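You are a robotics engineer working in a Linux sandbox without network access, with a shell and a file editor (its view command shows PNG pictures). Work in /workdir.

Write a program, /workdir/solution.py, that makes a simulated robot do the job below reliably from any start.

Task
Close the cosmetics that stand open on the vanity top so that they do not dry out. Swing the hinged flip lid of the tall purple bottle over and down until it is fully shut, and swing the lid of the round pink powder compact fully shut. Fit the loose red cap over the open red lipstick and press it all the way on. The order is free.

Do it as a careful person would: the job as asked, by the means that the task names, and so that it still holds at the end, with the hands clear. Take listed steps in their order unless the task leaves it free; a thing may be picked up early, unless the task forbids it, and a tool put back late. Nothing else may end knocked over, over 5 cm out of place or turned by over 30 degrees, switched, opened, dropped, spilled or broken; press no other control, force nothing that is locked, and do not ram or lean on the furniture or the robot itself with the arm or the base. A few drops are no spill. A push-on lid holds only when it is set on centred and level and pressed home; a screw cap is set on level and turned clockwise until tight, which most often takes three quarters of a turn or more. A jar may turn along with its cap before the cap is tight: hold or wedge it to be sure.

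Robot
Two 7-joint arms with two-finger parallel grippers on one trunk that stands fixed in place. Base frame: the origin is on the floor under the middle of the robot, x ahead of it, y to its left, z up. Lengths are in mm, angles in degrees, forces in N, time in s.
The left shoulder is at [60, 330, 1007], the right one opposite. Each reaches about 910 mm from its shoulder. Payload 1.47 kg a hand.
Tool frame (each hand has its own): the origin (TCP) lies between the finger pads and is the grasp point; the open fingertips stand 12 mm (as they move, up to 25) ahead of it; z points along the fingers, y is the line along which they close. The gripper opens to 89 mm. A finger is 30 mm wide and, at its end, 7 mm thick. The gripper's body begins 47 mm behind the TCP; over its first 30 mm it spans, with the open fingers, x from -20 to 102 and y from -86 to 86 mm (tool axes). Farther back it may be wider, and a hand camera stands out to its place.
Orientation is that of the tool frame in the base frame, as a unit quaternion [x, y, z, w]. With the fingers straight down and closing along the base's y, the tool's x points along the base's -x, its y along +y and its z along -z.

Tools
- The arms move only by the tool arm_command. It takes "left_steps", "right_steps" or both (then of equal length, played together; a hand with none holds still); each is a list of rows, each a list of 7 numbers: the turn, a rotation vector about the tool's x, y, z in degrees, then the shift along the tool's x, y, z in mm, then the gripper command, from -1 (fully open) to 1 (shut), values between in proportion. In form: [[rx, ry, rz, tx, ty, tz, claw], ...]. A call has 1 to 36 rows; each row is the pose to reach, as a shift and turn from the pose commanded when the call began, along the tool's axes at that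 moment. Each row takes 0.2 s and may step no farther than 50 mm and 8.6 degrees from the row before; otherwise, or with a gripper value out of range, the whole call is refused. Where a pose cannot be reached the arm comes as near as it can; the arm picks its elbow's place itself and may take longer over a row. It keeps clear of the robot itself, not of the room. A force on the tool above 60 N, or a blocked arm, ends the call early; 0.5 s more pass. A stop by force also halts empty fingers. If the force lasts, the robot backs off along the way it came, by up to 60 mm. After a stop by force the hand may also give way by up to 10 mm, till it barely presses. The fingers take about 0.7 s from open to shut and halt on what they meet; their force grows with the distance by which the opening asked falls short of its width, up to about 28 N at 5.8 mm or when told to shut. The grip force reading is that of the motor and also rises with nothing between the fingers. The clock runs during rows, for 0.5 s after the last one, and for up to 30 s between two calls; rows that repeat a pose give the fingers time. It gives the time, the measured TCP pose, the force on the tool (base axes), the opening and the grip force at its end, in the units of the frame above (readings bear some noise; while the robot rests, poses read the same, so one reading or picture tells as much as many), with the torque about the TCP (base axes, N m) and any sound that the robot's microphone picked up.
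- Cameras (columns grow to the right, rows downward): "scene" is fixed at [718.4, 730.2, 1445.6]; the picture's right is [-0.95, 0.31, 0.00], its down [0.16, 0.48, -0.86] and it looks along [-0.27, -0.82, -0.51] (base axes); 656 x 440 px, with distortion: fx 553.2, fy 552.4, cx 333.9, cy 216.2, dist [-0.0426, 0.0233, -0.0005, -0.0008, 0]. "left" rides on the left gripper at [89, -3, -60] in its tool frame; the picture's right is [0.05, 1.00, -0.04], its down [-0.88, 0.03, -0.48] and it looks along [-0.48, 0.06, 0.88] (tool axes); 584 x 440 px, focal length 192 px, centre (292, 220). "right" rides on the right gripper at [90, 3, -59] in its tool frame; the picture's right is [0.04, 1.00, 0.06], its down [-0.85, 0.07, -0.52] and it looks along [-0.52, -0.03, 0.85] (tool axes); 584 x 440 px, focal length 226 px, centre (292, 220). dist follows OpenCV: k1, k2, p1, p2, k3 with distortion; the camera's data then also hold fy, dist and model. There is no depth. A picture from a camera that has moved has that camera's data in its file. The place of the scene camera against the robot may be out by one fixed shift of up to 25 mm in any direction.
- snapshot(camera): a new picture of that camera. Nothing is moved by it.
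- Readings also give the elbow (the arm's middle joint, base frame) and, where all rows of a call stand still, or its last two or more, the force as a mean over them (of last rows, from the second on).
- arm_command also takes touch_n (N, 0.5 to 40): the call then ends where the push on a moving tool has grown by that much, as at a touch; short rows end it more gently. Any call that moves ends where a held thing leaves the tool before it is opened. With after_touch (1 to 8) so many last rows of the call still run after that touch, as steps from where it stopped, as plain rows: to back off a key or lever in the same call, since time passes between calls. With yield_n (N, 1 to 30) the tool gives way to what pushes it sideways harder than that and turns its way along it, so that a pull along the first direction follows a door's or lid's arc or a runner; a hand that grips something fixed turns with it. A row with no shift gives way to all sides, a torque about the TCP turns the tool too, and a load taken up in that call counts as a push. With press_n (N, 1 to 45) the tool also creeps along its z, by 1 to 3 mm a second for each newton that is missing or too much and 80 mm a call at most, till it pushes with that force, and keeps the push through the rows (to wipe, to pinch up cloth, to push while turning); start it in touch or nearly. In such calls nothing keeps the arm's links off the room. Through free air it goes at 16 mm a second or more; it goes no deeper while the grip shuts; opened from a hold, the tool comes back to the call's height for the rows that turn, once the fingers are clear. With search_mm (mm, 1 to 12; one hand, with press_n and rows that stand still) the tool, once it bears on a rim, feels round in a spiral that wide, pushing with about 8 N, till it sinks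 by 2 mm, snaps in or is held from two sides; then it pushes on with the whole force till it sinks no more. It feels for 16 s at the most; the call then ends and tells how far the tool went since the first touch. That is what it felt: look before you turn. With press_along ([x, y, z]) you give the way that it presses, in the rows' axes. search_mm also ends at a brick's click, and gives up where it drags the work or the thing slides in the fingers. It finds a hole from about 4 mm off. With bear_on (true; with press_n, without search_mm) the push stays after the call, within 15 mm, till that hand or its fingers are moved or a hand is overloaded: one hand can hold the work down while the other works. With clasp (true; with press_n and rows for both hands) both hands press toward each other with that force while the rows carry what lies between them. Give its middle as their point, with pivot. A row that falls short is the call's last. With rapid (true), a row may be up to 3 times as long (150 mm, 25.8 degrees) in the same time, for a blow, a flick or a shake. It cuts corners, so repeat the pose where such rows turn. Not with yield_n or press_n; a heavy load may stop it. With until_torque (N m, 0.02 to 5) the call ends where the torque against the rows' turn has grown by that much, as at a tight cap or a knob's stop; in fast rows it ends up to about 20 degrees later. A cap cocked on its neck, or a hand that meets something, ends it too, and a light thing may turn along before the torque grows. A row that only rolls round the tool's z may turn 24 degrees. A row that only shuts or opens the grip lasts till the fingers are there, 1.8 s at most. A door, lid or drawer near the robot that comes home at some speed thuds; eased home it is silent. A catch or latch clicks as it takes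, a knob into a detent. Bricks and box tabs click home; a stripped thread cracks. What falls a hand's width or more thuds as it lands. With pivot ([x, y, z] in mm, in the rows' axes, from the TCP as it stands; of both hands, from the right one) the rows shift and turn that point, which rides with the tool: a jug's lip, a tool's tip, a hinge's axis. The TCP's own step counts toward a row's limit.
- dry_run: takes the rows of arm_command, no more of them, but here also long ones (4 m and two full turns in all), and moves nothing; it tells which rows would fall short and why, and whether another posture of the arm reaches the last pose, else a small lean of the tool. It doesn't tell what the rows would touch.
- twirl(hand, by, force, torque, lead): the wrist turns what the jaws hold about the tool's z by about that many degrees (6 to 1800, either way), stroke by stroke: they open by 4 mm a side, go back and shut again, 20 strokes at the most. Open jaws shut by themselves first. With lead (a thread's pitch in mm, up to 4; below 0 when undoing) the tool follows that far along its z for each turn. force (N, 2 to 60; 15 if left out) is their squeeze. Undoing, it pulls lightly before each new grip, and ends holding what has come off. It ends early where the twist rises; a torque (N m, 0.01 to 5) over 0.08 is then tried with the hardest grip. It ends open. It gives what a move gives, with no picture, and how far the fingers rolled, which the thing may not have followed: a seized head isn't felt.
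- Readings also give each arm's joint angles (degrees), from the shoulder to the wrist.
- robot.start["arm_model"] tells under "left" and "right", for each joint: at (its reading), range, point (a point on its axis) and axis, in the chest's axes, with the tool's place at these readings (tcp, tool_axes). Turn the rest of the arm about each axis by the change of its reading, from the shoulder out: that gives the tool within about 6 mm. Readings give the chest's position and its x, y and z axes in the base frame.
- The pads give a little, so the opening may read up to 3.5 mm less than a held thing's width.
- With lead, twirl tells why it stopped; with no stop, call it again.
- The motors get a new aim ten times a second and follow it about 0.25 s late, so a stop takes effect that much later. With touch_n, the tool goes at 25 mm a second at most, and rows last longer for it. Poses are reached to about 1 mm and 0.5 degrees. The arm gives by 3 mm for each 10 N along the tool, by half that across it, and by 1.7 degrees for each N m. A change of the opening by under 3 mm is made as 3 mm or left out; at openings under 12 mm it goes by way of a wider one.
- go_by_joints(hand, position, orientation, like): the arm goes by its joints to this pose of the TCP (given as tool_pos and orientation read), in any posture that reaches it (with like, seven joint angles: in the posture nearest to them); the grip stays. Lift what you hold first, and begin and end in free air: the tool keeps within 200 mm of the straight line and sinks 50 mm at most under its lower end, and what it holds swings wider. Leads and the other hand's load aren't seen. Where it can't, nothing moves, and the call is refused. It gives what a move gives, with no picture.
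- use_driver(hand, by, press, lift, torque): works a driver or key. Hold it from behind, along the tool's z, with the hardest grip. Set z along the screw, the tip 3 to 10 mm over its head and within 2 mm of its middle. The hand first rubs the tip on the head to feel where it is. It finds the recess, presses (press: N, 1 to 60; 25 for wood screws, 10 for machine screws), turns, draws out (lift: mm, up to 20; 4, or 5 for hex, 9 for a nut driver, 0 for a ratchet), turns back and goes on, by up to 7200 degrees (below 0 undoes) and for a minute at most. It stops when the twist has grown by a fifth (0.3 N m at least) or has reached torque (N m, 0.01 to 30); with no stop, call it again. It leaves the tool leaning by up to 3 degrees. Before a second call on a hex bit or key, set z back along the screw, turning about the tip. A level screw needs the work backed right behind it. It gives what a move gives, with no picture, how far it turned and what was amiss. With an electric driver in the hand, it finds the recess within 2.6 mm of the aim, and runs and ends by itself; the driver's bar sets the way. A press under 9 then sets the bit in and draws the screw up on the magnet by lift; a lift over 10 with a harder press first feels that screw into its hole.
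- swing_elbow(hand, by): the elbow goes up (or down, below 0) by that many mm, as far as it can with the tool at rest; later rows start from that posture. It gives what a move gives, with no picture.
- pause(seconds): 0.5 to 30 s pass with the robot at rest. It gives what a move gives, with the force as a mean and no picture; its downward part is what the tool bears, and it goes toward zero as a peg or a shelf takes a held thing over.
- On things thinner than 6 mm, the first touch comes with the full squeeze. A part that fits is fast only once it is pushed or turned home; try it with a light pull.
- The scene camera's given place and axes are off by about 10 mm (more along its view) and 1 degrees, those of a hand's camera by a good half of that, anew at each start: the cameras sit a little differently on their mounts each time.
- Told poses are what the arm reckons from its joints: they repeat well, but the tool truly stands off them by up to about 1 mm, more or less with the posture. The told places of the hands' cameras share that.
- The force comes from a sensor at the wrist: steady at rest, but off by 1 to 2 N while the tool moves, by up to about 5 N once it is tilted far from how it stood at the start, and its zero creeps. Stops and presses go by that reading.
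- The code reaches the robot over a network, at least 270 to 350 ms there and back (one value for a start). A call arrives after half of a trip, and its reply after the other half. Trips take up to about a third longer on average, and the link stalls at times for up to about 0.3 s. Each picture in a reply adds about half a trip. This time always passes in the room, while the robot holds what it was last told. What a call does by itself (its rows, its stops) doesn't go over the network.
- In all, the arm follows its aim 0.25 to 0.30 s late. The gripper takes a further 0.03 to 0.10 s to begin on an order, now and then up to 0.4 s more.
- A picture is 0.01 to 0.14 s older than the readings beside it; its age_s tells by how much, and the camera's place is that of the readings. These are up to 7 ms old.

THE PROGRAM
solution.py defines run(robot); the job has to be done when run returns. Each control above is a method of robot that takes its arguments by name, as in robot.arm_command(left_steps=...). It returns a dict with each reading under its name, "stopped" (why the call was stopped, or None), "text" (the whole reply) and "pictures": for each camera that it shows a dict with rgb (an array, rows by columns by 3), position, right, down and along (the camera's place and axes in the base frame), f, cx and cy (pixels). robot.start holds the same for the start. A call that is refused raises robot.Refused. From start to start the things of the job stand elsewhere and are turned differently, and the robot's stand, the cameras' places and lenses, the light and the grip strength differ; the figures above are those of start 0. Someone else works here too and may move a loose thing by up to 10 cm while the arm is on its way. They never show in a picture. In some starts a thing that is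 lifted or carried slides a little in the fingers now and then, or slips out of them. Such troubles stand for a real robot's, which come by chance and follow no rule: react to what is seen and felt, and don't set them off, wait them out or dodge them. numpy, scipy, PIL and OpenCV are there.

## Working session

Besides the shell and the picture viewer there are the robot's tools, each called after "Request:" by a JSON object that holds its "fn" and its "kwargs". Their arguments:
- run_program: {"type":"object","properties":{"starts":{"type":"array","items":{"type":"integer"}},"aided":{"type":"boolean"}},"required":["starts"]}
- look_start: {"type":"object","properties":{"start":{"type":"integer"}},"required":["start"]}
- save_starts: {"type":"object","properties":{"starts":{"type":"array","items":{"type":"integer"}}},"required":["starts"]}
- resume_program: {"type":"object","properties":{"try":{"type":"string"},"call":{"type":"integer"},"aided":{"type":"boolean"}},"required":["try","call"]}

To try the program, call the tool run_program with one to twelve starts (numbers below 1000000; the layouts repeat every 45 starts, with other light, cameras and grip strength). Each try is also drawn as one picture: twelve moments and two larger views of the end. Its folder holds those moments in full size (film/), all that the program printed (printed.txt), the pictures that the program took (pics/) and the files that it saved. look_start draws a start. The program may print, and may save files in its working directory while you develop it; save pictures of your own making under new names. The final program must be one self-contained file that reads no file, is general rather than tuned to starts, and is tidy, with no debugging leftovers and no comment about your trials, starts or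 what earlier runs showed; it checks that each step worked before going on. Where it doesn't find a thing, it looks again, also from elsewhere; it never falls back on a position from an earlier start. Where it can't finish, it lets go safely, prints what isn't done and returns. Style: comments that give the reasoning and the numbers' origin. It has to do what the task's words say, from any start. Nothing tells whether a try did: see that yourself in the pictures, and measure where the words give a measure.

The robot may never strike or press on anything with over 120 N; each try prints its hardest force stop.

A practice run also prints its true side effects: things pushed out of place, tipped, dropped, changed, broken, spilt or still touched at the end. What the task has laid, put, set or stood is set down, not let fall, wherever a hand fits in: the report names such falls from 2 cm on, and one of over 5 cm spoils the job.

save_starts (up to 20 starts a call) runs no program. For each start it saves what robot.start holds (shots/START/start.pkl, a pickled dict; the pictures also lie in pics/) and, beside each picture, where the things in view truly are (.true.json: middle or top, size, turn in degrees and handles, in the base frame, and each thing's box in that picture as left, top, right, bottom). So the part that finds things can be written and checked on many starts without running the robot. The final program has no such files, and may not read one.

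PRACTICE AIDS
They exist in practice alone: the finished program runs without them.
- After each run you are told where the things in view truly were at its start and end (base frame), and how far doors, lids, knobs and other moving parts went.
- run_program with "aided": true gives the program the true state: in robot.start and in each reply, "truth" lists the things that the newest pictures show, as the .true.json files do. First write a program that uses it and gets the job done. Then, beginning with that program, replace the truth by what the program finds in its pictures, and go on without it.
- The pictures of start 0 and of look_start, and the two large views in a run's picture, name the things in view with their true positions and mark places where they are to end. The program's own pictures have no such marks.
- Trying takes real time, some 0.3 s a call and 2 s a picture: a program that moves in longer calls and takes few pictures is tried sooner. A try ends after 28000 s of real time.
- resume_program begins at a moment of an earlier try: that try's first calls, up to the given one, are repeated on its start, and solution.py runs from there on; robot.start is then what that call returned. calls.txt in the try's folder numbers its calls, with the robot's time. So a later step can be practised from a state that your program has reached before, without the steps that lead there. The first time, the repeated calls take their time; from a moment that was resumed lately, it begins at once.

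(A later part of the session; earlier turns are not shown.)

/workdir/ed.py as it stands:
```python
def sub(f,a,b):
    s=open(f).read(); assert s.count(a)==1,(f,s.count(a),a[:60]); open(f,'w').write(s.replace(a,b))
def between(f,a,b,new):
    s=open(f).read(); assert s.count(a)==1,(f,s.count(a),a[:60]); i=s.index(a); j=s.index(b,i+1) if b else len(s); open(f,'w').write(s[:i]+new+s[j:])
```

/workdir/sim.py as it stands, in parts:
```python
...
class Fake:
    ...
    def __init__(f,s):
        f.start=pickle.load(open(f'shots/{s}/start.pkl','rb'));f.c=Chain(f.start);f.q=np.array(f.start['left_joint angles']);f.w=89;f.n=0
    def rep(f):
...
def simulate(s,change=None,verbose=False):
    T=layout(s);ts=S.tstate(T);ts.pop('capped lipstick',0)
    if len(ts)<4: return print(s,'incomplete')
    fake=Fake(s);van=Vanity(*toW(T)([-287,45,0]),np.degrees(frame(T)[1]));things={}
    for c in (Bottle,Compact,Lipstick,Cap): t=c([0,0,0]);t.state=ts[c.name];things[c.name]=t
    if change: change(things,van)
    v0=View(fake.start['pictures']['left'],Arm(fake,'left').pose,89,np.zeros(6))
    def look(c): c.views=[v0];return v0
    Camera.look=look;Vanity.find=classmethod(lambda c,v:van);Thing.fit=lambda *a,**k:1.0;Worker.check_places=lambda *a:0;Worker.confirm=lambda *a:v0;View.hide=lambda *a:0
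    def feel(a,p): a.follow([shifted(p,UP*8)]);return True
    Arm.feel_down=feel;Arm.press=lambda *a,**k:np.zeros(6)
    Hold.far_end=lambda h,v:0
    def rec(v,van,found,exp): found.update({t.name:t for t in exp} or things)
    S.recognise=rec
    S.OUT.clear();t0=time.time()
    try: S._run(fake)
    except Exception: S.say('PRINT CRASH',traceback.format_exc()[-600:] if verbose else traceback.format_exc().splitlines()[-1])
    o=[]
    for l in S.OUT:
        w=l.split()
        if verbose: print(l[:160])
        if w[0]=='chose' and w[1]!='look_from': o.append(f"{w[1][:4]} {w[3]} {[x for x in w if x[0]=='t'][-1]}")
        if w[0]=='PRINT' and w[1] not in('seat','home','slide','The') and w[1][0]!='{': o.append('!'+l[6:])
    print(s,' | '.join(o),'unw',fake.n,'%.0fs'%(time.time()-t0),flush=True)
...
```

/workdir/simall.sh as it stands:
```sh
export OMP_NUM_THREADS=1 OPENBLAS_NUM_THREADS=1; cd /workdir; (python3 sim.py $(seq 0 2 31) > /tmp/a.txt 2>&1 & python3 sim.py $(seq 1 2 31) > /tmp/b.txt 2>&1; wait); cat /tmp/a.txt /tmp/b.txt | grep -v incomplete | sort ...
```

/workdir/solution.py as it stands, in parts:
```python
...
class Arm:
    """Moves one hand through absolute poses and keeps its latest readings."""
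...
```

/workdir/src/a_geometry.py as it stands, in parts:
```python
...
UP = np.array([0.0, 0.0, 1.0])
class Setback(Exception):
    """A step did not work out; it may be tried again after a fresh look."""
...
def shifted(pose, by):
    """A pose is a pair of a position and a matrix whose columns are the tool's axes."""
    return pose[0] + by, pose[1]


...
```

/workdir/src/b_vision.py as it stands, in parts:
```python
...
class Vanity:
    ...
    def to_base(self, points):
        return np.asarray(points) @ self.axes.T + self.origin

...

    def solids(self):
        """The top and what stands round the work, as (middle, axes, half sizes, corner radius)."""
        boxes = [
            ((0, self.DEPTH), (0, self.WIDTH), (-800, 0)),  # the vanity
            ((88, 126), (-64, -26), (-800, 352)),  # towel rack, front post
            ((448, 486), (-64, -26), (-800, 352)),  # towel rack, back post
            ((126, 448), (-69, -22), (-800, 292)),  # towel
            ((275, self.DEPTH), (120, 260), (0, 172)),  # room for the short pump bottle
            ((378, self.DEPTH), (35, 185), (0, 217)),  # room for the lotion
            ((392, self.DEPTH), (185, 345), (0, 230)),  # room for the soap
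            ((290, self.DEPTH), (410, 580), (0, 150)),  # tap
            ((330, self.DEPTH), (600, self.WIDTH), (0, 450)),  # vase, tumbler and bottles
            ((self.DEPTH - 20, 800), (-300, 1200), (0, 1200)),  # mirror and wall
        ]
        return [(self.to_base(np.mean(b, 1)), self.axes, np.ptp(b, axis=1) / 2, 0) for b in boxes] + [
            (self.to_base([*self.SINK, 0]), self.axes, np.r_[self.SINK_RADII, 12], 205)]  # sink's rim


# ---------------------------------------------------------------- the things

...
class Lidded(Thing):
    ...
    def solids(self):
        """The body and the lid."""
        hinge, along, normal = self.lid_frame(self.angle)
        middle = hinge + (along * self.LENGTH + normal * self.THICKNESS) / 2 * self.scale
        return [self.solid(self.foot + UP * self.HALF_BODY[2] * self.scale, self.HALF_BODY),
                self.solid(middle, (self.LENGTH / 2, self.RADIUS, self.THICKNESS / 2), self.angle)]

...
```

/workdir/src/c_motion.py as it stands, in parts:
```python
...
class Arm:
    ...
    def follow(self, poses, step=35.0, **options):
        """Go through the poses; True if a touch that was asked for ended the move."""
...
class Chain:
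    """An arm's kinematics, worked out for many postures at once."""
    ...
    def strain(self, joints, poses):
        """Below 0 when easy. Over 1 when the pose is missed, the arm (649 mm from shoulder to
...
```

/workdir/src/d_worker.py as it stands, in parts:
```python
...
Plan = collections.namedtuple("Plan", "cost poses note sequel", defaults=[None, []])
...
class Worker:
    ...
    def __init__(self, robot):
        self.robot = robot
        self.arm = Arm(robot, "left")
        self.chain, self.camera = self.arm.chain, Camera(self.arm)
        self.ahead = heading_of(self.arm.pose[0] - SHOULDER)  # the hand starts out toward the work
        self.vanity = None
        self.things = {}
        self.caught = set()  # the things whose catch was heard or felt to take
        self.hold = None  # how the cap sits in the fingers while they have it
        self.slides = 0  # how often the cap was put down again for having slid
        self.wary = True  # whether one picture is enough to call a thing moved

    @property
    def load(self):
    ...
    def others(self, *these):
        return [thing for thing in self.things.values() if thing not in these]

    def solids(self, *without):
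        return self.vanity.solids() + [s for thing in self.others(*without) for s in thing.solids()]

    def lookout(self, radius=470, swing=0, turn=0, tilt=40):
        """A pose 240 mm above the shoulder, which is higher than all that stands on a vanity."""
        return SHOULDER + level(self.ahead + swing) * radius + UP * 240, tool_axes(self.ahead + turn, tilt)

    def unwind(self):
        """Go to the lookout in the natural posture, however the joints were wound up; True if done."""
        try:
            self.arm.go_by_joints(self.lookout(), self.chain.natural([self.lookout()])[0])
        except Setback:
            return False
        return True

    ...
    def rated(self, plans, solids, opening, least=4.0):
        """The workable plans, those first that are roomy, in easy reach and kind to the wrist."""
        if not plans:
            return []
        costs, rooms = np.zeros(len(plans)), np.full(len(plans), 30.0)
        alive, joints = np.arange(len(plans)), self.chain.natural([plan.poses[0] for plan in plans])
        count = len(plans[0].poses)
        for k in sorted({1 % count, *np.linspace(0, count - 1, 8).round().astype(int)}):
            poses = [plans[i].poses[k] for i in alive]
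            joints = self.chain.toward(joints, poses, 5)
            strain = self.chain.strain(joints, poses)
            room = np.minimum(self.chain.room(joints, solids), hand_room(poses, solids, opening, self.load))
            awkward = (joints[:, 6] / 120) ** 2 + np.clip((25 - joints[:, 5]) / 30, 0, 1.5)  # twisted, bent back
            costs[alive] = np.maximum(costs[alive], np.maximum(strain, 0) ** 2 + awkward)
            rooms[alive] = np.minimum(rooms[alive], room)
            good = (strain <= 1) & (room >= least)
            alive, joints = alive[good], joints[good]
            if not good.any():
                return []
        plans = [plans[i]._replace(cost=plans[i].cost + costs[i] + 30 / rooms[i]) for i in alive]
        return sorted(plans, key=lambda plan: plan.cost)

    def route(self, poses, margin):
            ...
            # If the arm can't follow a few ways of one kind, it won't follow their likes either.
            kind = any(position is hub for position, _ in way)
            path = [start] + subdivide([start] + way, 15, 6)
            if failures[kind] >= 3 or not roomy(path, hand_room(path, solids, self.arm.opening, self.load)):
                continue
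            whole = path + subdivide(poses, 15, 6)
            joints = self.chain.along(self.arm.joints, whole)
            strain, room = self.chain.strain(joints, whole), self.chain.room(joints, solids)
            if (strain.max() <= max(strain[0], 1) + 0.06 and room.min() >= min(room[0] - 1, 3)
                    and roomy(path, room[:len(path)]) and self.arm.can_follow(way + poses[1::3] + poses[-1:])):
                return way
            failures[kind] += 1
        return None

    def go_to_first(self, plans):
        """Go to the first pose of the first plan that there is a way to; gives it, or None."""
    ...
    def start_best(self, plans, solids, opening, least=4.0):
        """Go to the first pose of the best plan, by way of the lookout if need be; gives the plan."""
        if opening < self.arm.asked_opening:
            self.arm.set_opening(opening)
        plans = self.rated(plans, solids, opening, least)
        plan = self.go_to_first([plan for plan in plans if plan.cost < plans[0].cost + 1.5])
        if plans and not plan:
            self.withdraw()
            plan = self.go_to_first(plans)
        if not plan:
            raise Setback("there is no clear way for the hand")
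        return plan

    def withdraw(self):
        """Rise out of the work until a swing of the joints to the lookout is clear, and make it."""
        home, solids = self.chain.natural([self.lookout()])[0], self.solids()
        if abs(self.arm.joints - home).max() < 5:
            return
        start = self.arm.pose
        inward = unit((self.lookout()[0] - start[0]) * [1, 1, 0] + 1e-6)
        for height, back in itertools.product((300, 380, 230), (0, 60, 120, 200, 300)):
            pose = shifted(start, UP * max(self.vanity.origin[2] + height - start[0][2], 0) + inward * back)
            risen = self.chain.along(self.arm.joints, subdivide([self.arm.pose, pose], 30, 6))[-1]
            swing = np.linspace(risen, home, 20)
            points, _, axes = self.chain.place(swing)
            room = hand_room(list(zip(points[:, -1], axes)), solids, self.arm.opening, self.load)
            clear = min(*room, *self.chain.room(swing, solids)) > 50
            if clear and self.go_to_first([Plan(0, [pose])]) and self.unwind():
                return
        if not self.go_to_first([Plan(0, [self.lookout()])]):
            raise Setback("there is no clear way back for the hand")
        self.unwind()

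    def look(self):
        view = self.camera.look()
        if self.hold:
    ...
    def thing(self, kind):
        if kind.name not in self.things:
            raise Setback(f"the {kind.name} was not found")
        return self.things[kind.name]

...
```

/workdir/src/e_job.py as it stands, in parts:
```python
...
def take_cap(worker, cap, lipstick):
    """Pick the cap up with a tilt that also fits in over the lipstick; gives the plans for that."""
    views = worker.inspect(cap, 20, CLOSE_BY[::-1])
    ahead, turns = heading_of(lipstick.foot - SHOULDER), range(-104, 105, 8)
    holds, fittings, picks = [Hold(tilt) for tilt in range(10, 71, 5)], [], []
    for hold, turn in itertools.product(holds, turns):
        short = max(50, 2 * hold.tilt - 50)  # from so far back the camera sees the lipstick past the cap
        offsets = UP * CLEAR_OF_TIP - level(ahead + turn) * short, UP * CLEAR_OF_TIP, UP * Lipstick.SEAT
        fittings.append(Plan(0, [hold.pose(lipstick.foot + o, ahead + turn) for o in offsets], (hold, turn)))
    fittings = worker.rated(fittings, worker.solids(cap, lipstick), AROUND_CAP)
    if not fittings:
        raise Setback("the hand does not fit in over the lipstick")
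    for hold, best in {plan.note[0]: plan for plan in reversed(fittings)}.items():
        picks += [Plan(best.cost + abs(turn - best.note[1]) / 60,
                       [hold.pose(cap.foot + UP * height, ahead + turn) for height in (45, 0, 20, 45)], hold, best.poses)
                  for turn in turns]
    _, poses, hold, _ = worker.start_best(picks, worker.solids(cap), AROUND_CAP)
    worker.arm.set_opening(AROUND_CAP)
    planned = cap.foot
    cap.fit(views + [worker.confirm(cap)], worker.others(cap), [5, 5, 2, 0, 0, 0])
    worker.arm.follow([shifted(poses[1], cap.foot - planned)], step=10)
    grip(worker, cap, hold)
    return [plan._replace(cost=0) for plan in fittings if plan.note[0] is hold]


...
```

View /workdir/runs/017_start26/film.png

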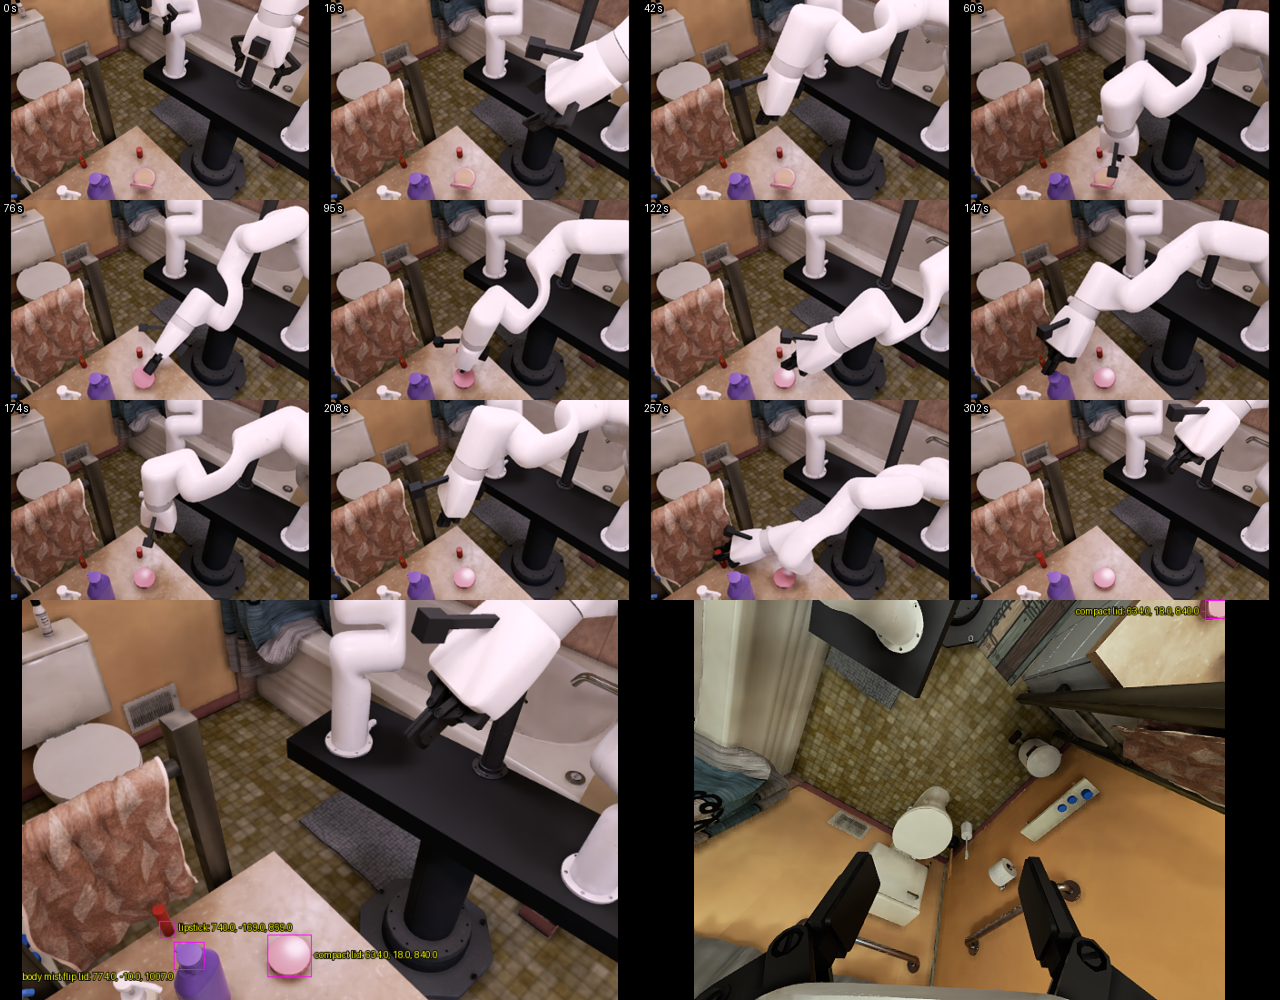

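```bash
cd /workdir && python3 - <<'EOF'
from ed import *
f='src/d_worker.py'
sub(f,'''        self.wary = True  # whether one picture is enough to call a thing moved
''','''        self.wary = True  # whether one picture is enough to call a thing moved
        self.daring = 0.0  # the share of the reserves of room and of reach that may be used up
''')
sub(f,'''        return self.vanity.solids() + [s for thing in self.others(*without) for s in thing.solids()]
''','''        return self.vanity.solids(8 * self.daring) + [s for thing in self.others(*without) for s in thing.solids()]

    def cramped(self, trouble):
        """The setback for want of room; it lets the next try come closer to the limits."""
        self.daring = min(self.daring + 0.5, 1)
        return Setback(trouble)
''')
sub(f,'good = (strain <= 1) & (room >= least)','good = (strain <= 1 + self.daring / 10) & (room >= least)')
sub(f,'strain.max() <= max(strain[0], 1) + 0.06 and','strain.max() <= max(strain[0], 1 + self.daring / 10) + 0.06 and')
sub(f,'raise Setback("there is no clear way for the hand")','raise self.cramped("there is no clear way for the hand")')
sub(f,'''        if not self.go_to_first([Plan(0, [self.lookout()])]):
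            raise Setback("there is no clear way back for the hand")
        self.unwind()
''','''        if not self.go_to_first([Plan(0, [self.lookout()])]):
            # Nothing overhangs the vanity, so the hand may feel its way up, to try again from there.
            self.arm.follow([shifted(start, UP * 60 + inward * 20)], touch_n=6)
            raise self.cramped("there is no clear way back for the hand")
        self.unwind()
''')
sub('src/e_job.py','raise Setback("the hand does not fit in over the lipstick")','raise worker.cramped("the hand does not fit in over the lipstick")')
f='src/b_vision.py'
between(f,'''    def solids(self):
        """The top and what stands''','# ---------------------------------------------------------------- the things','''    def solids(self, inset):
        """The top and what stands round the work, as (middle, axes, half sizes, corner radius).
        The surroundings' boxes have some 10 mm to spare, of which the inset is taken off."""
        around = np.array([
            ((88, 126), (-64, -26), (-800, 352)),  # towel rack, front post
            ((448, 486), (-64, -26), (-800, 352)),  # towel rack, back post
            ((110, 464), (-69, -22), (-800, 292)),  # towel
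            ((275, self.DEPTH), (120, 260), (-20, 172)),  # room for the short pump bottle
            ((378, self.DEPTH), (35, 185), (-20, 217)),  # room for the lotion
            ((392, self.DEPTH), (185, 345), (-20, 230)),  # room for the soap
            ((290, self.DEPTH), (410, 580), (-20, 150)),  # tap
            ((330, self.DEPTH), (600, self.WIDTH), (-20, 450)),  # vase, tumbler and bottles
            ((self.DEPTH - 20, 800), (-300, 1200), (-20, 1200)),  # mirror and wall
        ]) + [inset, -inset]
        boxes = [((0, self.DEPTH), (0, self.WIDTH), (-800, 0)), *around]
        return [(self.to_base(np.mean(b, 1)), self.axes, np.ptp(b, axis=1) / 2, 0) for b in boxes] + [
            (self.to_base([*self.SINK, 0]), self.axes, np.r_[self.SINK_RADII, 12], 205)]  # sink's rim


''')
sub('sim.py','f.c=Chain(f.start);','f.c=Chain(f.start,"left");')
sub('sim.py',"Arm(fake,'left').pose,89,np.zeros(6))","Arm(fake,'left'),np.zeros(11))")
EOF
sh build.sh harness && sh simall.sh | cut -c1-150
```

```text
0 swin 1.3 t10 | push 1.0 t15 | push 2.0 t35 | take 5.0 t25 | fit_ 2.2 t25 unw 6 2s
1 swin 1.3 t14 | push 1.1 t15 | push 1.4 t45 | take 3.0 t10 | fit_ 1.0 t10 unw 6 2s
2 swin 2.5 t40 | push 1.7 t25 | push 2.2 t55 | take 6.3 t50 | fit_ 2.2 t50 unw 6 6s
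3 swin 1.1 t18 | push 1.0 t15 | push 2.3 t65 | take 4.2 t20 | fit_ 1.9 t20 unw 6 2s
4 swin 1.6 t23 | push 1.1 t25 | push 1.3 t45 | take 3.0 t10 | fit_ 1.1 t10 unw 6 3s
5 swin 2.8 t26 | push 1.2 t15 | push 2.6 t45 | take 2.9 t10 | fit_ 1.0 t10 unw 6 3s
6 swin 1.6 t24 | push 1.1 t15 | push 1.9 t35 | take 4.7 t15 | fit_ 2.1 t15 unw 6 2s
7 swin 1.5 t23 | push 1.0 t15 | push 3.0 t35 | take 11.5 t60 | fit_ 6.9 t60 unw 6 2s
8 swin 1.3 t10 | push 1.5 t15 | push 1.5 t15 | take 3.3 t10 | fit_ 1.0 t10 unw 6 2s
9 swin 4.8 t60 | push 1.5 t15 | push 2.4 t65 | take 3.2 t15 | fit_ 1.1 t15 unw 6 3s
10 swin 1.1 t10 | push 1.0 t15 | push 3.8 t65 | take 4.7 t25 | fit_ 2.1 t25 unw 6 2s
11 swin 1.8 t25 | push 1.7 t15 | push 1.5 t15 | take 4.5 t20 | fit_ 2.0 t20 unw 6 3s
12 swin 5.8 t50 | push 2.5 t35 | push 1.0 t15 | take 8.9 t45 | fit_ 4.2 t45 unw 6 4s
13 swin 1.1 t3 | push 1.0 t15 | push 2.7 t55 | take 5.1 t40 | fit_ 1.7 t40 unw 6 2s
14 swin 2.4 t35 | push 1.7 t15 | push 1.0 t35 | take 4.3 t15 | fit_ 1.1 t15 unw 6 3s
15 swin 2.7 t34 | push 1.4 t25 | push 1.3 t35 | take 3.4 t15 | fit_ 1.1 t15 unw 6 2s
20 swin 2.1 t30 | push 1.2 t15 | push 3.4 t55 | take 4.8 t20 | fit_ 2.4 t20 unw 6 3s
26 swin 2.9 t33 | push 1.1 t25 | push 1.7 t55 | take 8.1 t50 | fit_ 3.7 t50 unw 6 2s
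31 swin 3.3 t42 | push 1.4 t25 | push 1.8 t45 | take 3.1 t10 | fit_ 1.1 t10 unw 6 3s
```

Request:
{"fn": "run_program", "kwargs": {"starts": [16,17,18,19,21,22,23,24,25,27,29,30], "aided": true}}

```text
start 16: the program ran to its end; ended at 256 s after 161 calls; force stops 0; side effects: none; picture: runs/018_start16/film.png
truly, at the start (base frame, mm): body mist flip lid middle [689.0, 113.0, 1009.0], turned to 122.0 degrees (shut 0.0, open 150.0); compact lid middle [468.0, 213.0, 862.0], turned to 105.7 degrees (shut 0.0, open 120.0); lipstick middle [582.0, 50.0, 851.0], turned -108.0 degrees; powder compact middle [509.0, 184.0, 823.0], turned 54.0 degrees
truly, at the end (base frame, mm): body mist flip lid middle [697.0, 85.0, 1000.0], turned to -0.0 degrees (shut 0.0, open 150.0); compact lid middle [510.0, 185.0, 833.0], turned to -0.0 degrees (shut 0.0, open 120.0); lipstick middle [582.0, 49.0, 851.0], turned -108.0 degrees; lipstick cap middle [582.0, 49.0, 868.0], turned 122.0 degrees; body mist bottle middle [697.0, 86.0, 907.0], turned 16.0 degrees; face wash pump middle [807.0, 175.0, 976.0], slid to -0.0 (shut 0.0, open 14.0); powder compact middle [510.0, 185.0, 823.0], turned 54.0 degrees
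truly, parts that move: body mist flip lid turns from 0 (shut) to 150 (open) degrees: 122 at the start, -0 to 122 on the way, -0 at the end; compact lid turns from 0 (shut) to 120 (open) degrees: 105.7 at the start, -0 to 105.9 on the way, -0 at the end; face wash pump slides from 0 (shut) to 14 (open) mm: -0 at the start, -0 to -0 on the way, -0 at the end; hand soap pump slides from 0 (shut) to 14 (open) mm: -0 at the start, -0 to -0 on the way, -0 at the end; daily lotion pump slides from 0 (shut) to 14 (open) mm: -0 at the start, -0 to -0 on the way, -0 at the end; sink faucet lever turns from 0 (shut) to 30 (open) degrees: -0 at the start, -0 to -0 on the way, -0 at the end; far vanity top drawer slides from 0 (shut) to 379 (open) mm: 0 at the start, 0 to 0 on the way, 0 at the end; sink drain rod slides from 0 (shut) to 16 (open) mm: -0 at the start, -0 to -0 on the way, -0 at the end
slide 0.18075298957541008
seat [-0.3 -0.3 29.9] False
home [-0.6 -0.3 28.9] True [-2.7  1.1 13.2]
The compact is closed.
The bottle is closed.
The lipstick is closed.

start 17: the program ran to its end; ended at 242 s after 162 calls; force stops 0; side effects: none; picture: runs/018_start17/film.png
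truly, at the start (base frame, mm): body mist flip lid middle [776.0, 16.0, 1004.0], turned to 130.0 degrees (shut 0.0, open 150.0); compact lid middle [568.0, 164.0, 859.0], turned to 109.5 degrees (shut 0.0, open 120.0); lipstick middle [587.0, -82.0, 848.0], turned -108.0 degrees; lipstick cap middle [566.0, -36.0, 837.0], turned -175.0 degrees; hand towel middle [744.0, -192.0, 958.0], its own corners [[862.0, -180.0, 802.0], [615.0, -170.0, 826.0], [636.0, -203.0, 805.0], [879.0, -215.0, 838.0]], 11% lying open
truly, at the end (base frame, mm): body mist flip lid middle [770.0, -15.0, 997.0], turned to -0.0 degrees (shut 0.0, open 150.0); compact lid middle [585.0, 112.0, 830.0], turned to -0.0 degrees (shut 0.0, open 120.0); lipstick middle [587.0, -82.0, 848.0], turned -108.0 degrees; lipstick cap middle [587.0, -82.0, 865.0], turned -164.0 degrees; powder compact middle [585.0, 112.0, 820.0], turned 20.0 degrees; face wash pump middle [825.0, 61.0, 973.0], slid to -0.0 (shut 0.0, open 14.0)
truly, parts that move: body mist flip lid turns from 0 (shut) to 150 (open) degrees: 130 at the start, 0 to 130 on the way, -0 at the end; compact lid turns from 0 (shut) to 120 (open) degrees: 109.5 at the start, -0 to 109.5 on the way, -0 at the end; face wash pump slides from 0 (shut) to 14 (open) mm: -0 at the start, -0 to -0 on the way, -0 at the end; hand soap pump slides from 0 (shut) to 14 (open) mm: -0 at the start, -0 to -0 on the way, -0 at the end; daily lotion pump slides from 0 (shut) to 14 (open) mm: -0 at the start, -0 to -0 on the way, -0 at the end; far vanity top drawer slides from 0 (shut) to 379 (open) mm: 0 at the start, 0 to 0 on the way, 0 at the end; sink faucet lever turns from 0 (shut) to 30 (open) degrees: -0 at the start, -0 to -0 on the way,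 -0 at the end; sink drain rod slides from 0 (shut) to 16 (open) mm: -0 at the start, -0 to -0 on the way, -0 at the end
slide 1.0996452713018243
seat [-0.  -0.2 29.3] False
home [-0.4 -0.  28. ] True [-0.5  1.2 26.4]
The compact is closed.
The bottle is closed.
The lipstick is closed.

start 18: the program ran to its end; ended at 323 s after 226 calls; force stops 0; side effects: none; picture: runs/018_start18/film.png
truly, at the start (base frame, mm): body mist flip lid middle [746.0, 22.0, 999.0], turned to 140.5 degrees (shut 0.0, open 150.0); compact lid middle [568.0, 140.0, 858.0], turned to 96.7 degrees (shut 0.0, open 120.0); lipstick middle [724.0, -101.0, 846.0], turned 47.0 degrees
truly, at the end (base frame, mm): body mist flip lid middle [761.0, -7.0, 994.0], turned to -0.0 degrees (shut 0.0, open 150.0); compact lid middle [597.0, 106.0, 827.0], turned to -0.0 degrees (shut 0.0, open 120.0); lipstick middle [726.0, -102.0, 846.0], turned 55.0 degrees
truly, parts that move: body mist flip lid turns from 0 (shut) to 150 (open) degrees: 140.5 at the start, -0 to 140.5 on the way, -0 at the end; compact lid turns from 0 (shut) to 120 (open) degrees: 96.7 at the start, -0 to 97.2 on the way, -0 at the end; face wash pump slides from 0 (shut) to 14 (open) mm: -0 at the start, -0 to -0 on the way, -0 at the end; daily lotion pump slides from 0 (shut) to 14 (open) mm: -0 at the start, -0 to -0 on the way, -0 at the end; far vanity top drawer slides from 0 (shut) to 379 (open) mm: 0 at the start, 0 to 0 on the way, 0 at the end; hand soap pump slides from 0 (shut) to 14 (open) mm: -0 at the start, -0 to -0 on the way, -0 at the end; sink faucet lever turns from 0 (shut) to 30 (open) degrees: -0 at the start, -0 to -0 on the way, -0 at the end; sink drain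 rod slides from 0 (shut) to 16 (open) mm: -0 at the start, -0 to -0 on the way, -0 at the end
slide -0.29217525591229787
seat [ 0.2 -0.3 30.4] False
home [-0.5 -0.5 16.4] False [-0.7  0.9  7.8]
Setback: the fingers slid before the cap snapped on.
The compact is closed.
The bottle is closed.
The lipstick is closed.

start 19: the program ran to its end; ended at 266 s after 172 calls; force stops 1, the hardest at 76 N; side effects: none; picture: runs/018_start19/film.png
truly, at the start (base frame, mm): body mist flip lid middle [768.0, 70.0, 1003.0], turned to 140.1 degrees (shut 0.0, open 150.0); compact lid middle [594.0, 222.0, 861.0], turned to 100.0 degrees (shut 0.0, open 120.0); lipstick middle [677.0, 70.0, 850.0], turned -121.0 degrees; lipstick cap middle [619.0, -2.0, 839.0], turned 128.0 degrees
truly, at the end (base frame, mm): body mist flip lid middle [783.0, 41.0, 999.0], turned to -0.0 degrees (shut 0.0, open 150.0); compact lid middle [626.0, 193.0, 831.0], turned to -0.0 degrees (shut 0.0, open 120.0); lipstick middle [677.0, 69.0, 850.0], turned -122.0 degrees; lipstick cap middle [677.0, 69.0, 867.0], turned 95.0 degrees; powder compact middle [626.0, 193.0, 822.0], turned 48.0 degrees
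truly, parts that move: body mist flip lid turns from 0 (shut) to 150 (open) degrees: 140.1 at the start, -0 to 140.1 on the way, -0 at the end; compact lid turns from 0 (shut) to 120 (open) degrees: 100 at the start, -0 to 100.4 on the way, -0 at the end; face wash pump slides from 0 (shut) to 14 (open) mm: -0 at the start, -0 to -0 on the way, -0 at the end; daily lotion pump slides from 0 (shut) to 14 (open) mm: -0 at the start, -0 to -0 on the way, -0 at the end; far vanity top drawer slides from 0 (shut) to 379 (open) mm: 0 at the start, 0 to 0 on the way, 0 at the end; hand soap pump slides from 0 (shut) to 14 (open) mm: -0 at the start, -0 to -0 on the way, -0 at the end; sink faucet lever turns from 0 (shut) to 30 (open) degrees: -0 at the start, -0 to -0 on the way, -0 at the end; sink drain rod slides from 0 (shut) to 16 (open) mm: -0 at the start, -0 to -0 on the way, -0 at the end
slide 0.6377136218493717
seat [ 0.1 -0.  30.4] False
home [-0.7 -0.2 29.3] True [-2.4  0.9 12.2]
The compact is closed.
The bottle is closed.
The lipstick is closed.

start 21: the program ran to its end; ended at 249 s after 170 calls; force stops 0; side effects: none; picture: runs/018_start21/film.png
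truly, at the start (base frame, mm): body mist flip lid middle [680.0, 118.0, 1010.0], turned to 130.0 degrees (shut 0.0, open 150.0); compact lid middle [563.0, 192.0, 866.0], turned to 103.3 degrees (shut 0.0, open 120.0); lipstick middle [554.0, 43.0, 855.0], turned -70.0 degrees; lipstick cap middle [505.0, 87.0, 844.0], turned -128.0 degrees
truly, at the end (base frame, mm): body mist flip lid middle [683.0, 87.0, 1003.0], turned to -0.0 degrees (shut 0.0, open 150.0); compact lid middle [543.0, 147.0, 836.0], turned to -0.0 degrees (shut 0.0, open 120.0); lipstick middle [554.0, 44.0, 855.0], turned -73.0 degrees; lipstick cap middle [554.0, 44.0, 872.0], turned -128.0 degrees; body mist bottle middle [683.0, 88.0, 911.0], turned 6.0 degrees; face wash pump middle [795.0, 153.0, 980.0], slid to -0.0 (shut 0.0, open 14.0); powder compact middle [543.0, 147.0, 827.0], turned -24.0 degrees; daily lotion pump middle [852.0, 65.0, 1024.0], slid to -0.0 (shut 0.0, open 14.0); hand towel middle [751.0, -71.0, 965.0], its own corners [[864.0, -39.0, 808.0], [620.0, -72.0, 832.0], [645.0, -100.0, 812.0], [887.0, -70.0, 844.0]], 11% lying open
truly, parts that move: body mist flip lid turns from 0 (shut) to 150 (open) degrees: 130 at the start, -0 to 130 on the way, -0 at the end; compact lid turns from 0 (shut) to 120 (open) degrees: 103.3 at the start, -0 to 103.8 on the way, -0 at the end; face wash pump slides from 0 (shut) to 14 (open) mm: -0 at the start, -0 to -0 on the way, -0 at the end; daily lotion pump slides from 0 (shut) to 14 (open) mm: -0 at the start, -0 to -0 on the way, -0 at the end; hand soap pump slides from 0 (shut) to 14 (open) mm: -0 at the start, -0 to -0 on the way, -0 at the end; sink faucet lever turns from 0 (shut) to 30 (open) degrees: -0 at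 the start, -0 to -0 on the way, -0 at the end; sink drain rod slides from 0 (shut) to 16 (open) mm: -0 at the start, -0 to -0 on the way, -0 at the end; sink stopper slides from 0 (shut) to 16 (open) mm: 0 at the start, 0 to 0 on the way, 0 at the end
slide 0.37111314667913575
seat [-0.1 -0.5 29.3] False
home [-0.5  0.2 27.8] True [ 4.3 -0.4 28.4]
The compact is closed.
The bottle is closed.
The lipstick is closed.

start 22: the program ran to its end; ended at 232 s after 161 calls; force stops 0; side effects: none; picture: runs/018_start22/film.png
truly, at the start (base frame, mm): body mist flip lid middle [755.0, 126.0, 1003.0], turned to 136.0 degrees (shut 0.0, open 150.0); compact lid middle [543.0, 260.0, 859.0], turned to 107.6 degrees (shut 0.0, open 120.0); lipstick middle [672.0, 181.0, 849.0], turned 14.0 degrees; lipstick cap middle [574.0, 111.0, 838.0], turned 150.0 degrees
truly, at the end (base frame, mm): body mist flip lid middle [784.0, 111.0, 997.0], turned to -0.0 degrees (shut 0.0, open 150.0); compact lid middle [579.0, 226.0, 830.0], turned to -0.0 degrees (shut 0.0, open 120.0); lipstick middle [671.0, 181.0, 849.0], turned 14.0 degrees; lipstick cap middle [671.0, 181.0, 866.0], turned 150.0 degrees; powder compact middle [579.0, 226.0, 821.0], turned 47.0 degrees
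truly, parts that move: body mist flip lid turns from 0 (shut) to 150 (open) degrees: 136 at the start, 0 to 136 on the way, -0 at the end; compact lid turns from 0 (shut) to 120 (open) degrees: 107.6 at the start, -0 to 108.2 on the way, -0 at the end; face wash pump slides from 0 (shut) to 14 (open) mm: -0 at the start, -0 to -0 on the way, -0 at the end; hand soap pump slides from 0 (shut) to 14 (open) mm: -0 at the start, -0 to -0 on the way, -0 at the end; daily lotion pump slides from 0 (shut) to 14 (open) mm: -0 at the start, -0 to -0 on the way, -0 at the end; far vanity top drawer slides from 0 (shut) to 379 (open) mm: 0 at the start, 0 to 0 on the way, 0 at the end; sink faucet lever turns from 0 (shut) to 30 (open) degrees: -0 at the start, -0 to -0 on the way, -0 at the end; sink drain rod slides from 0 (shut) to 16 (open) mm: -0 at the start, -0 to -0 on the way, -0 at the end
slide 0.6165769619313721
seat [-0.2 -0.7 28.9] False
home [-0.  -0.5 27.7] True [ 0.8 -0.6 19.5]
The compact is closed.
The bottle is closed.
The lipstick is closed.

start 23: the program ran to its end; ended at 225 s after 160 calls; force stops 0; side effects: none; picture: runs/018_start23/film.png
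truly, at the start (base frame, mm): body mist flip lid middle [701.0, 66.0, 1015.0], turned to 121.2 degrees (shut 0.0, open 150.0); compact lid middle [621.0, 146.0, 868.0], turned to 107.6 degrees (shut 0.0, open 120.0); lipstick middle [690.0, 112.0, 857.0], turned -42.0 degrees; lipstick cap middle [571.0, -32.0, 846.0], turned -154.0 degrees; hand towel middle [758.0, -147.0, 967.0], its own corners [[875.0, -130.0, 811.0], [629.0, -130.0, 835.0], [650.0, -162.0, 814.0], [893.0, -164.0, 847.0]], 11% lying open
truly, at the end (base frame, mm): body mist flip lid middle [725.0, 48.0, 1006.0], turned to -0.0 degrees (shut 0.0, open 150.0); compact lid middle [604.0, 98.0, 839.0], turned to -0.0 degrees (shut 0.0, open 120.0); lipstick middle [689.0, 111.0, 857.0], turned -41.0 degrees; body mist bottle middle [724.0, 49.0, 913.0], turned 53.0 degrees; lipstick cap middle [689.0, 111.0, 875.0], turned -154.0 degrees; powder compact middle [604.0, 98.0, 829.0], turned -21.0 degrees
truly, parts that move: body mist flip lid turns from 0 (shut) to 150 (open) degrees: 121.2 at the start, -0 to 121.2 on the way, -0 at the end; compact lid turns from 0 (shut) to 120 (open) degrees: 107.6 at the start, -0 to 108 on the way, -0 at the end; face wash pump slides from 0 (shut) to 14 (open) mm: -0 at the start, -0 to -0 on the way, -0 at the end; hand soap pump slides from 0 (shut) to 14 (open) mm: -0 at the start, -0 to -0 on the way, -0 at the end; sink faucet lever turns from 0 (shut) to 30 (open) degrees: -0 at the start, -0 to -0 on the way, -0 at the end; sink drain rod slides from 0 (shut) to 16 (open) mm: -0 at the start, -0 to -0 on the way, -0 at the end; daily lotion pump slides from 0 (shut) to 14 (open) mm: -0 at the start, -0 to -0 on the way, -0 at the end; sink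 stopper slides from 0 (shut) to 16 (open) mm: 0 at the start, 0 to 0 on the way, 0 at the end
slide -0.3813549860278158
seat [-0.2 -0.6 29.5] False
home [-0.3 -0.9 28. ] True [ 2.   0.4 20.3]
The compact is closed.
The bottle is closed.
The lipstick is closed.

start 24: the program ran to its end; ended at 249 s after 195 calls; force stops 0; side effects: none; picture: runs/018_start24/film.png
truly, at the start (base frame, mm): body mist flip lid middle [732.0, 69.0, 1011.0], turned to 125.6 degrees (shut 0.0, open 150.0); compact lid middle [521.0, 203.0, 865.0], turned to 102.5 degrees (shut 0.0, open 120.0); lipstick middle [562.0, -32.0, 854.0], turned 49.0 degrees; lipstick cap middle [581.0, 13.0, 843.0], turned 148.0 degrees
truly, at the end (base frame, mm): body mist flip lid middle [743.0, 41.0, 1003.0], turned to -0.0 degrees (shut 0.0, open 150.0); compact lid middle [552.0, 168.0, 836.0], turned to -0.0 degrees (shut 0.0, open 120.0); lipstick middle [562.0, -32.0, 854.0], turned 47.0 degrees; lipstick cap middle [562.0, -32.0, 872.0], turned 148.0 degrees; powder compact middle [552.0, 168.0, 826.0], turned 41.0 degrees; body mist bottle middle [743.0, 41.0, 910.0], turned 22.0 degrees
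truly, parts that move: body mist flip lid turns from 0 (shut) to 150 (open) degrees: 125.6 at the start, -0 to 125.6 on the way, -0 at the end; compact lid turns from 0 (shut) to 120 (open) degrees: 102.5 at the start, -0 to 103.2 on the way, -0 at the end; face wash pump slides from 0 (shut) to 14 (open) mm: -0 at the start, -0 to -0 on the way, -0 at the end; daily lotion pump slides from 0 (shut) to 14 (open) mm: -0 at the start, -0 to -0 on the way, -0 at the end; sink faucet lever turns from 0 (shut) to 30 (open) degrees: -0 at the start, -0 to -0 on the way, -0 at the end; sink drain rod slides from 0 (shut) to 16 (open) mm: -0 at the start, -0 to -0 on the way, -0 at the end; sink stopper slides from 0 (shut) to 16 (open) mm: 0 at the start, 0 to 0 on the way, 0 at the end; far vanity top drawer slides from 0 (shut) to 379 (open) mm: 0 at the start, 0 to 0 on the way, 0 at the end
slide 0.034256112333252986
seat [-0.5 -0.  29.5] False
home [ 0.2  0.5 28.4] True [ 1.6 -1.8 18.6]
The compact is closed.
The bottle is closed.
The lipstick is closed.

start 25: the program ran to its end; ended at 252 s after 164 calls; force stops 0; side effects: none; picture: runs/018_start25/film.png
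truly, at the start (base frame, mm): body mist flip lid middle [781.0, 127.0, 1015.0], turned to 123.9 degrees (shut 0.0, open 150.0); compact lid middle [588.0, 223.0, 866.0], turned to 104.5 degrees (shut 0.0, open 120.0); lipstick middle [698.0, 189.0, 857.0], turned -171.0 degrees; lipstick cap middle [606.0, 61.0, 846.0], turned 151.0 degrees
truly, at the end (base frame, mm): body mist flip lid middle [782.0, 97.0, 1006.0], turned to -0.0 degrees (shut 0.0, open 150.0); compact lid middle [616.0, 187.0, 838.0], turned to -0.0 degrees (shut 0.0, open 120.0); lipstick middle [697.0, 189.0, 857.0], turned -171.0 degrees; lipstick cap middle [697.0, 189.0, 875.0], turned 159.0 degrees; powder compact middle [616.0, 187.0, 829.0], turned 39.0 degrees; hand towel middle [781.0, -50.0, 967.0], its own corners [[895.0, -17.0, 811.0], [651.0, -51.0, 835.0], [676.0, -80.0, 814.0], [918.0, -48.0, 847.0]], 11% lying open; body mist bottle middle [782.0, 97.0, 913.0], turned 1.0 degrees
truly, parts that move: body mist flip lid turns from 0 (shut) to 150 (open) degrees: 123.9 at the start, -0 to 123.9 on the way, -0 at the end; compact lid turns from 0 (shut) to 120 (open) degrees: 104.5 at the start, -0 to 104.6 on the way, -0 at the end; face wash pump slides from 0 (shut) to 14 (open) mm: -0 at the start, -0 to -0 on the way, -0 at the end; daily lotion pump slides from 0 (shut) to 14 (open) mm: -0 at the start, -0 to -0 on the way, -0 at the end; hand soap pump slides from 0 (shut) to 14 (open) mm: -0 at the start, -0 to -0 on the way, -0 at the end; far vanity top drawer slides from 0 (shut) to 379 (open) mm: 0 at the start, 0 to 0 on the way, 0 at the end; sink faucet lever turns from 0 (shut) to 30 (open) degrees: -0 at the start, -0 to -0 on the way, -0 at the end; sink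 drain rod slides from 0 (shut) to 16 (open) mm: -0 at the start, -0 to -0 on the way, -0 at the end
slide 0.21487943288099132
seat [-0.3  0.1 29.6] False
home [-0.6 -0.6 28.5] True [ 3.  -1.9 27.9]
The compact is closed.
The bottle is closed.
The lipstick is closed.

start 27: the program ran to its end; ended at 248 s after 169 calls; force stops 0; side effects: none; picture: runs/018_start27/film.png
truly, at the start (base frame, mm): body mist flip lid middle [803.0, 20.0, 1008.0], turned to 139.3 degrees (shut 0.0, open 150.0); compact lid middle [593.0, 137.0, 871.0], turned to 92.6 degrees (shut 0.0, open 120.0); lipstick middle [600.0, -23.0, 855.0], turned 97.0 degrees; lipstick cap middle [554.0, 10.0, 844.0], turned 159.0 degrees
truly, at the end (base frame, mm): body mist flip lid middle [780.0, -4.0, 1003.0], turned to -0.0 degrees (shut 0.0, open 150.0); compact lid middle [607.0, 94.0, 837.0], turned to -0.0 degrees (shut 0.0, open 120.0); lipstick middle [603.0, -26.0, 855.0], turned 93.0 degrees; lipstick cap middle [603.0, -26.0, 872.0], turned 147.0 degrees; powder compact middle [607.0, 94.0, 827.0], turned 18.0 degrees
truly, parts that move: body mist flip lid turns from 0 (shut) to 150 (open) degrees: 139.3 at the start, -0 to 139.3 on the way, -0 at the end; compact lid turns from 0 (shut) to 120 (open) degrees: 92.6 at the start, -0 to 92.6 on the way, -0 at the end; face wash pump slides from 0 (shut) to 14 (open) mm: -0 at the start, -0 to -0 on the way, -0 at the end; daily lotion pump slides from 0 (shut) to 14 (open) mm: -0 at the start, -0 to -0 on the way, -0 at the end; far vanity top drawer slides from 0 (shut) to 379 (open) mm: 0 at the start, 0 to 0 on the way, 0 at the end; hand soap pump slides from 0 (shut) to 14 (open) mm: -0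 at the start, -0 to -0 on the way, -0 at the end; sink faucet lever turns from 0 (shut) to 30 (open) degrees: -0 at the start, -0 to -0 on the way, -0 at the end; sink drain rod slides from 0 (shut) to 16 (open) mm: -0 at the start, -0 to -0 on the way, -0 at the end
slide 0.20037972273831883
seat [ 0.  -0.3 29.3] False
home [-0.4 -0.1 14.9] True [ 2.  -2.3 25.6]
The compact is closed.
The bottle is closed.
The lipstick is closed.

start 29: the program ran to its end; ended at 257 s after 170 calls; force stops 0; side effects: none; picture: runs/018_start29/film.png
truly, at the start (base frame, mm): body mist flip lid middle [722.0, 96.0, 1015.0], turned to 124.4 degrees (shut 0.0, open 150.0); compact lid middle [609.0, 196.0, 869.0], turned to 100.0 degrees (shut 0.0, open 120.0); lipstick middle [619.0, -66.0, 858.0], turned 11.0 degrees
truly, at the end (base frame, mm): body mist flip lid middle [739.0, 71.0, 1007.0], turned to -0.0 degrees (shut 0.0, open 150.0); compact lid middle [629.0, 156.0, 839.0], turned to -0.0 degrees (shut 0.0, open 120.0); lipstick middle [619.0, -67.0, 858.0], turned 11.0 degrees; body mist bottle middle [738.0, 72.0, 914.0], turned 34.0 degrees; lipstick cap middle [619.0, -67.0, 875.0], turned 145.0 degrees; powder compact middle [629.0, 156.0, 830.0], turned 25.0 degrees
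truly, parts that move: body mist flip lid turns from 0 (shut) to 150 (open) degrees: 124.4 at the start, -0 to 124.4 on the way, -0 at the end; compact lid turns from 0 (shut) to 120 (open) degrees: 100 at the start, -0 to 100.2 on the way, -0 at the end; face wash pump slides from 0 (shut) to 14 (open) mm: -0 at the start, -0 to -0 on the way, -0 at the end; daily lotion pump slides from 0 (shut) to 14 (open) mm: -0 at the start, -0 to -0 on the way, -0 at the end; far vanity top drawer slides from 0 (shut) to 379 (open) mm: 0 at the start, 0 to 0 on the way, 0 at the end; sink faucet lever turns from 0 (shut) to 30 (open) degrees: -0 at the start, -0 to -0 on the way, -0 at the end; sink drain rod slides from 0 (shut) to 16 (open) mm: -0 at the start, -0 to -0 on the way, -0 at the end; sink stopper slides from 0 (shut) to 16 (open) mm: 0 at the start, 0 to 0 on the way, 0 at the end
slide 0.0023444948309929714
seat [ 0.3 -0.4 29.3] False
home [ 0.6  0.2 28.4] True [ 1.  -1.4 19.9]
The compact is closed.
The bottle is closed.
The lipstick is closed.

start 30: the program ran to its end; ended at 254 s after 187 calls; force stops 0; side effects: none; picture: runs/018_start30/film.png
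truly, at the start (base frame, mm): body mist flip lid middle [715.0, 105.0, 1012.0], turned to 130.0 degrees (shut 0.0, open 150.0); compact lid middle [535.0, 161.0, 866.0], turned to 108.5 degrees (shut 0.0, open 120.0); lipstick middle [531.0, -26.0, 856.0], turned 29.0 degrees
truly, at the end (base frame, mm): body mist flip lid middle [738.0, 83.0, 1005.0], turned to -0.0 degrees (shut 0.0, open 150.0); compact lid middle [565.0, 118.0, 838.0], turned to -0.0 degrees (shut 0.0, open 120.0); lipstick middle [531.0, -25.0, 856.0], turned 29.0 degrees; lipstick cap middle [531.0, -25.0, 874.0], turned -133.0 degrees; powder compact middle [565.0, 118.0, 828.0], turned 35.0 degrees; body mist bottle middle [737.0, 84.0, 912.0], turned 47.0 degrees; face wash pump middle [832.0, 112.0, 982.0], slid to -0.0 (shut 0.0, open 14.0)
truly, parts that move: body mist flip lid turns from 0 (shut) to 150 (open) degrees: 130 at the start, -0 to 130 on the way, -0 at the end; compact lid turns from 0 (shut) to 120 (open) degrees: 108.5 at the start, -0 to 109.5 on the way, -0 at the end; face wash pump slides from 0 (shut) to 14 (open) mm: -0 at the start, -0 to -0 on the way, -0 at the end; hand soap pump slides from 0 (shut) to 14 (open) mm: -0 at the start, -0 to -0 on the way, -0 at the end; daily lotion pump slides from 0 (shut) to 14 (open) mm: -0 at the start, -0 to -0 on the way, -0 at the end; far vanity top drawer slides from 0 (shut) to 379 (open) mm: 0 at the start, 0 to 0 on the way, 0 at the end; sink faucet lever turns from 0 (shut) to 30 (open) degrees: -0 at the start, -0 to -0 on the way, -0 at the end; sink drain rod slides from 0 (shut) to 16 (open) mm: -0 at the start, -0 to -0 on the way, -0 at the end
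slide -0.5909190994799474
seat [-0.4  0.1 29.4] False
home [-0.3  1.  28.3] True [ 0.  -0.4  4.1]
The compact is closed.
The bottle is closed.
The lipstick is closed.
```

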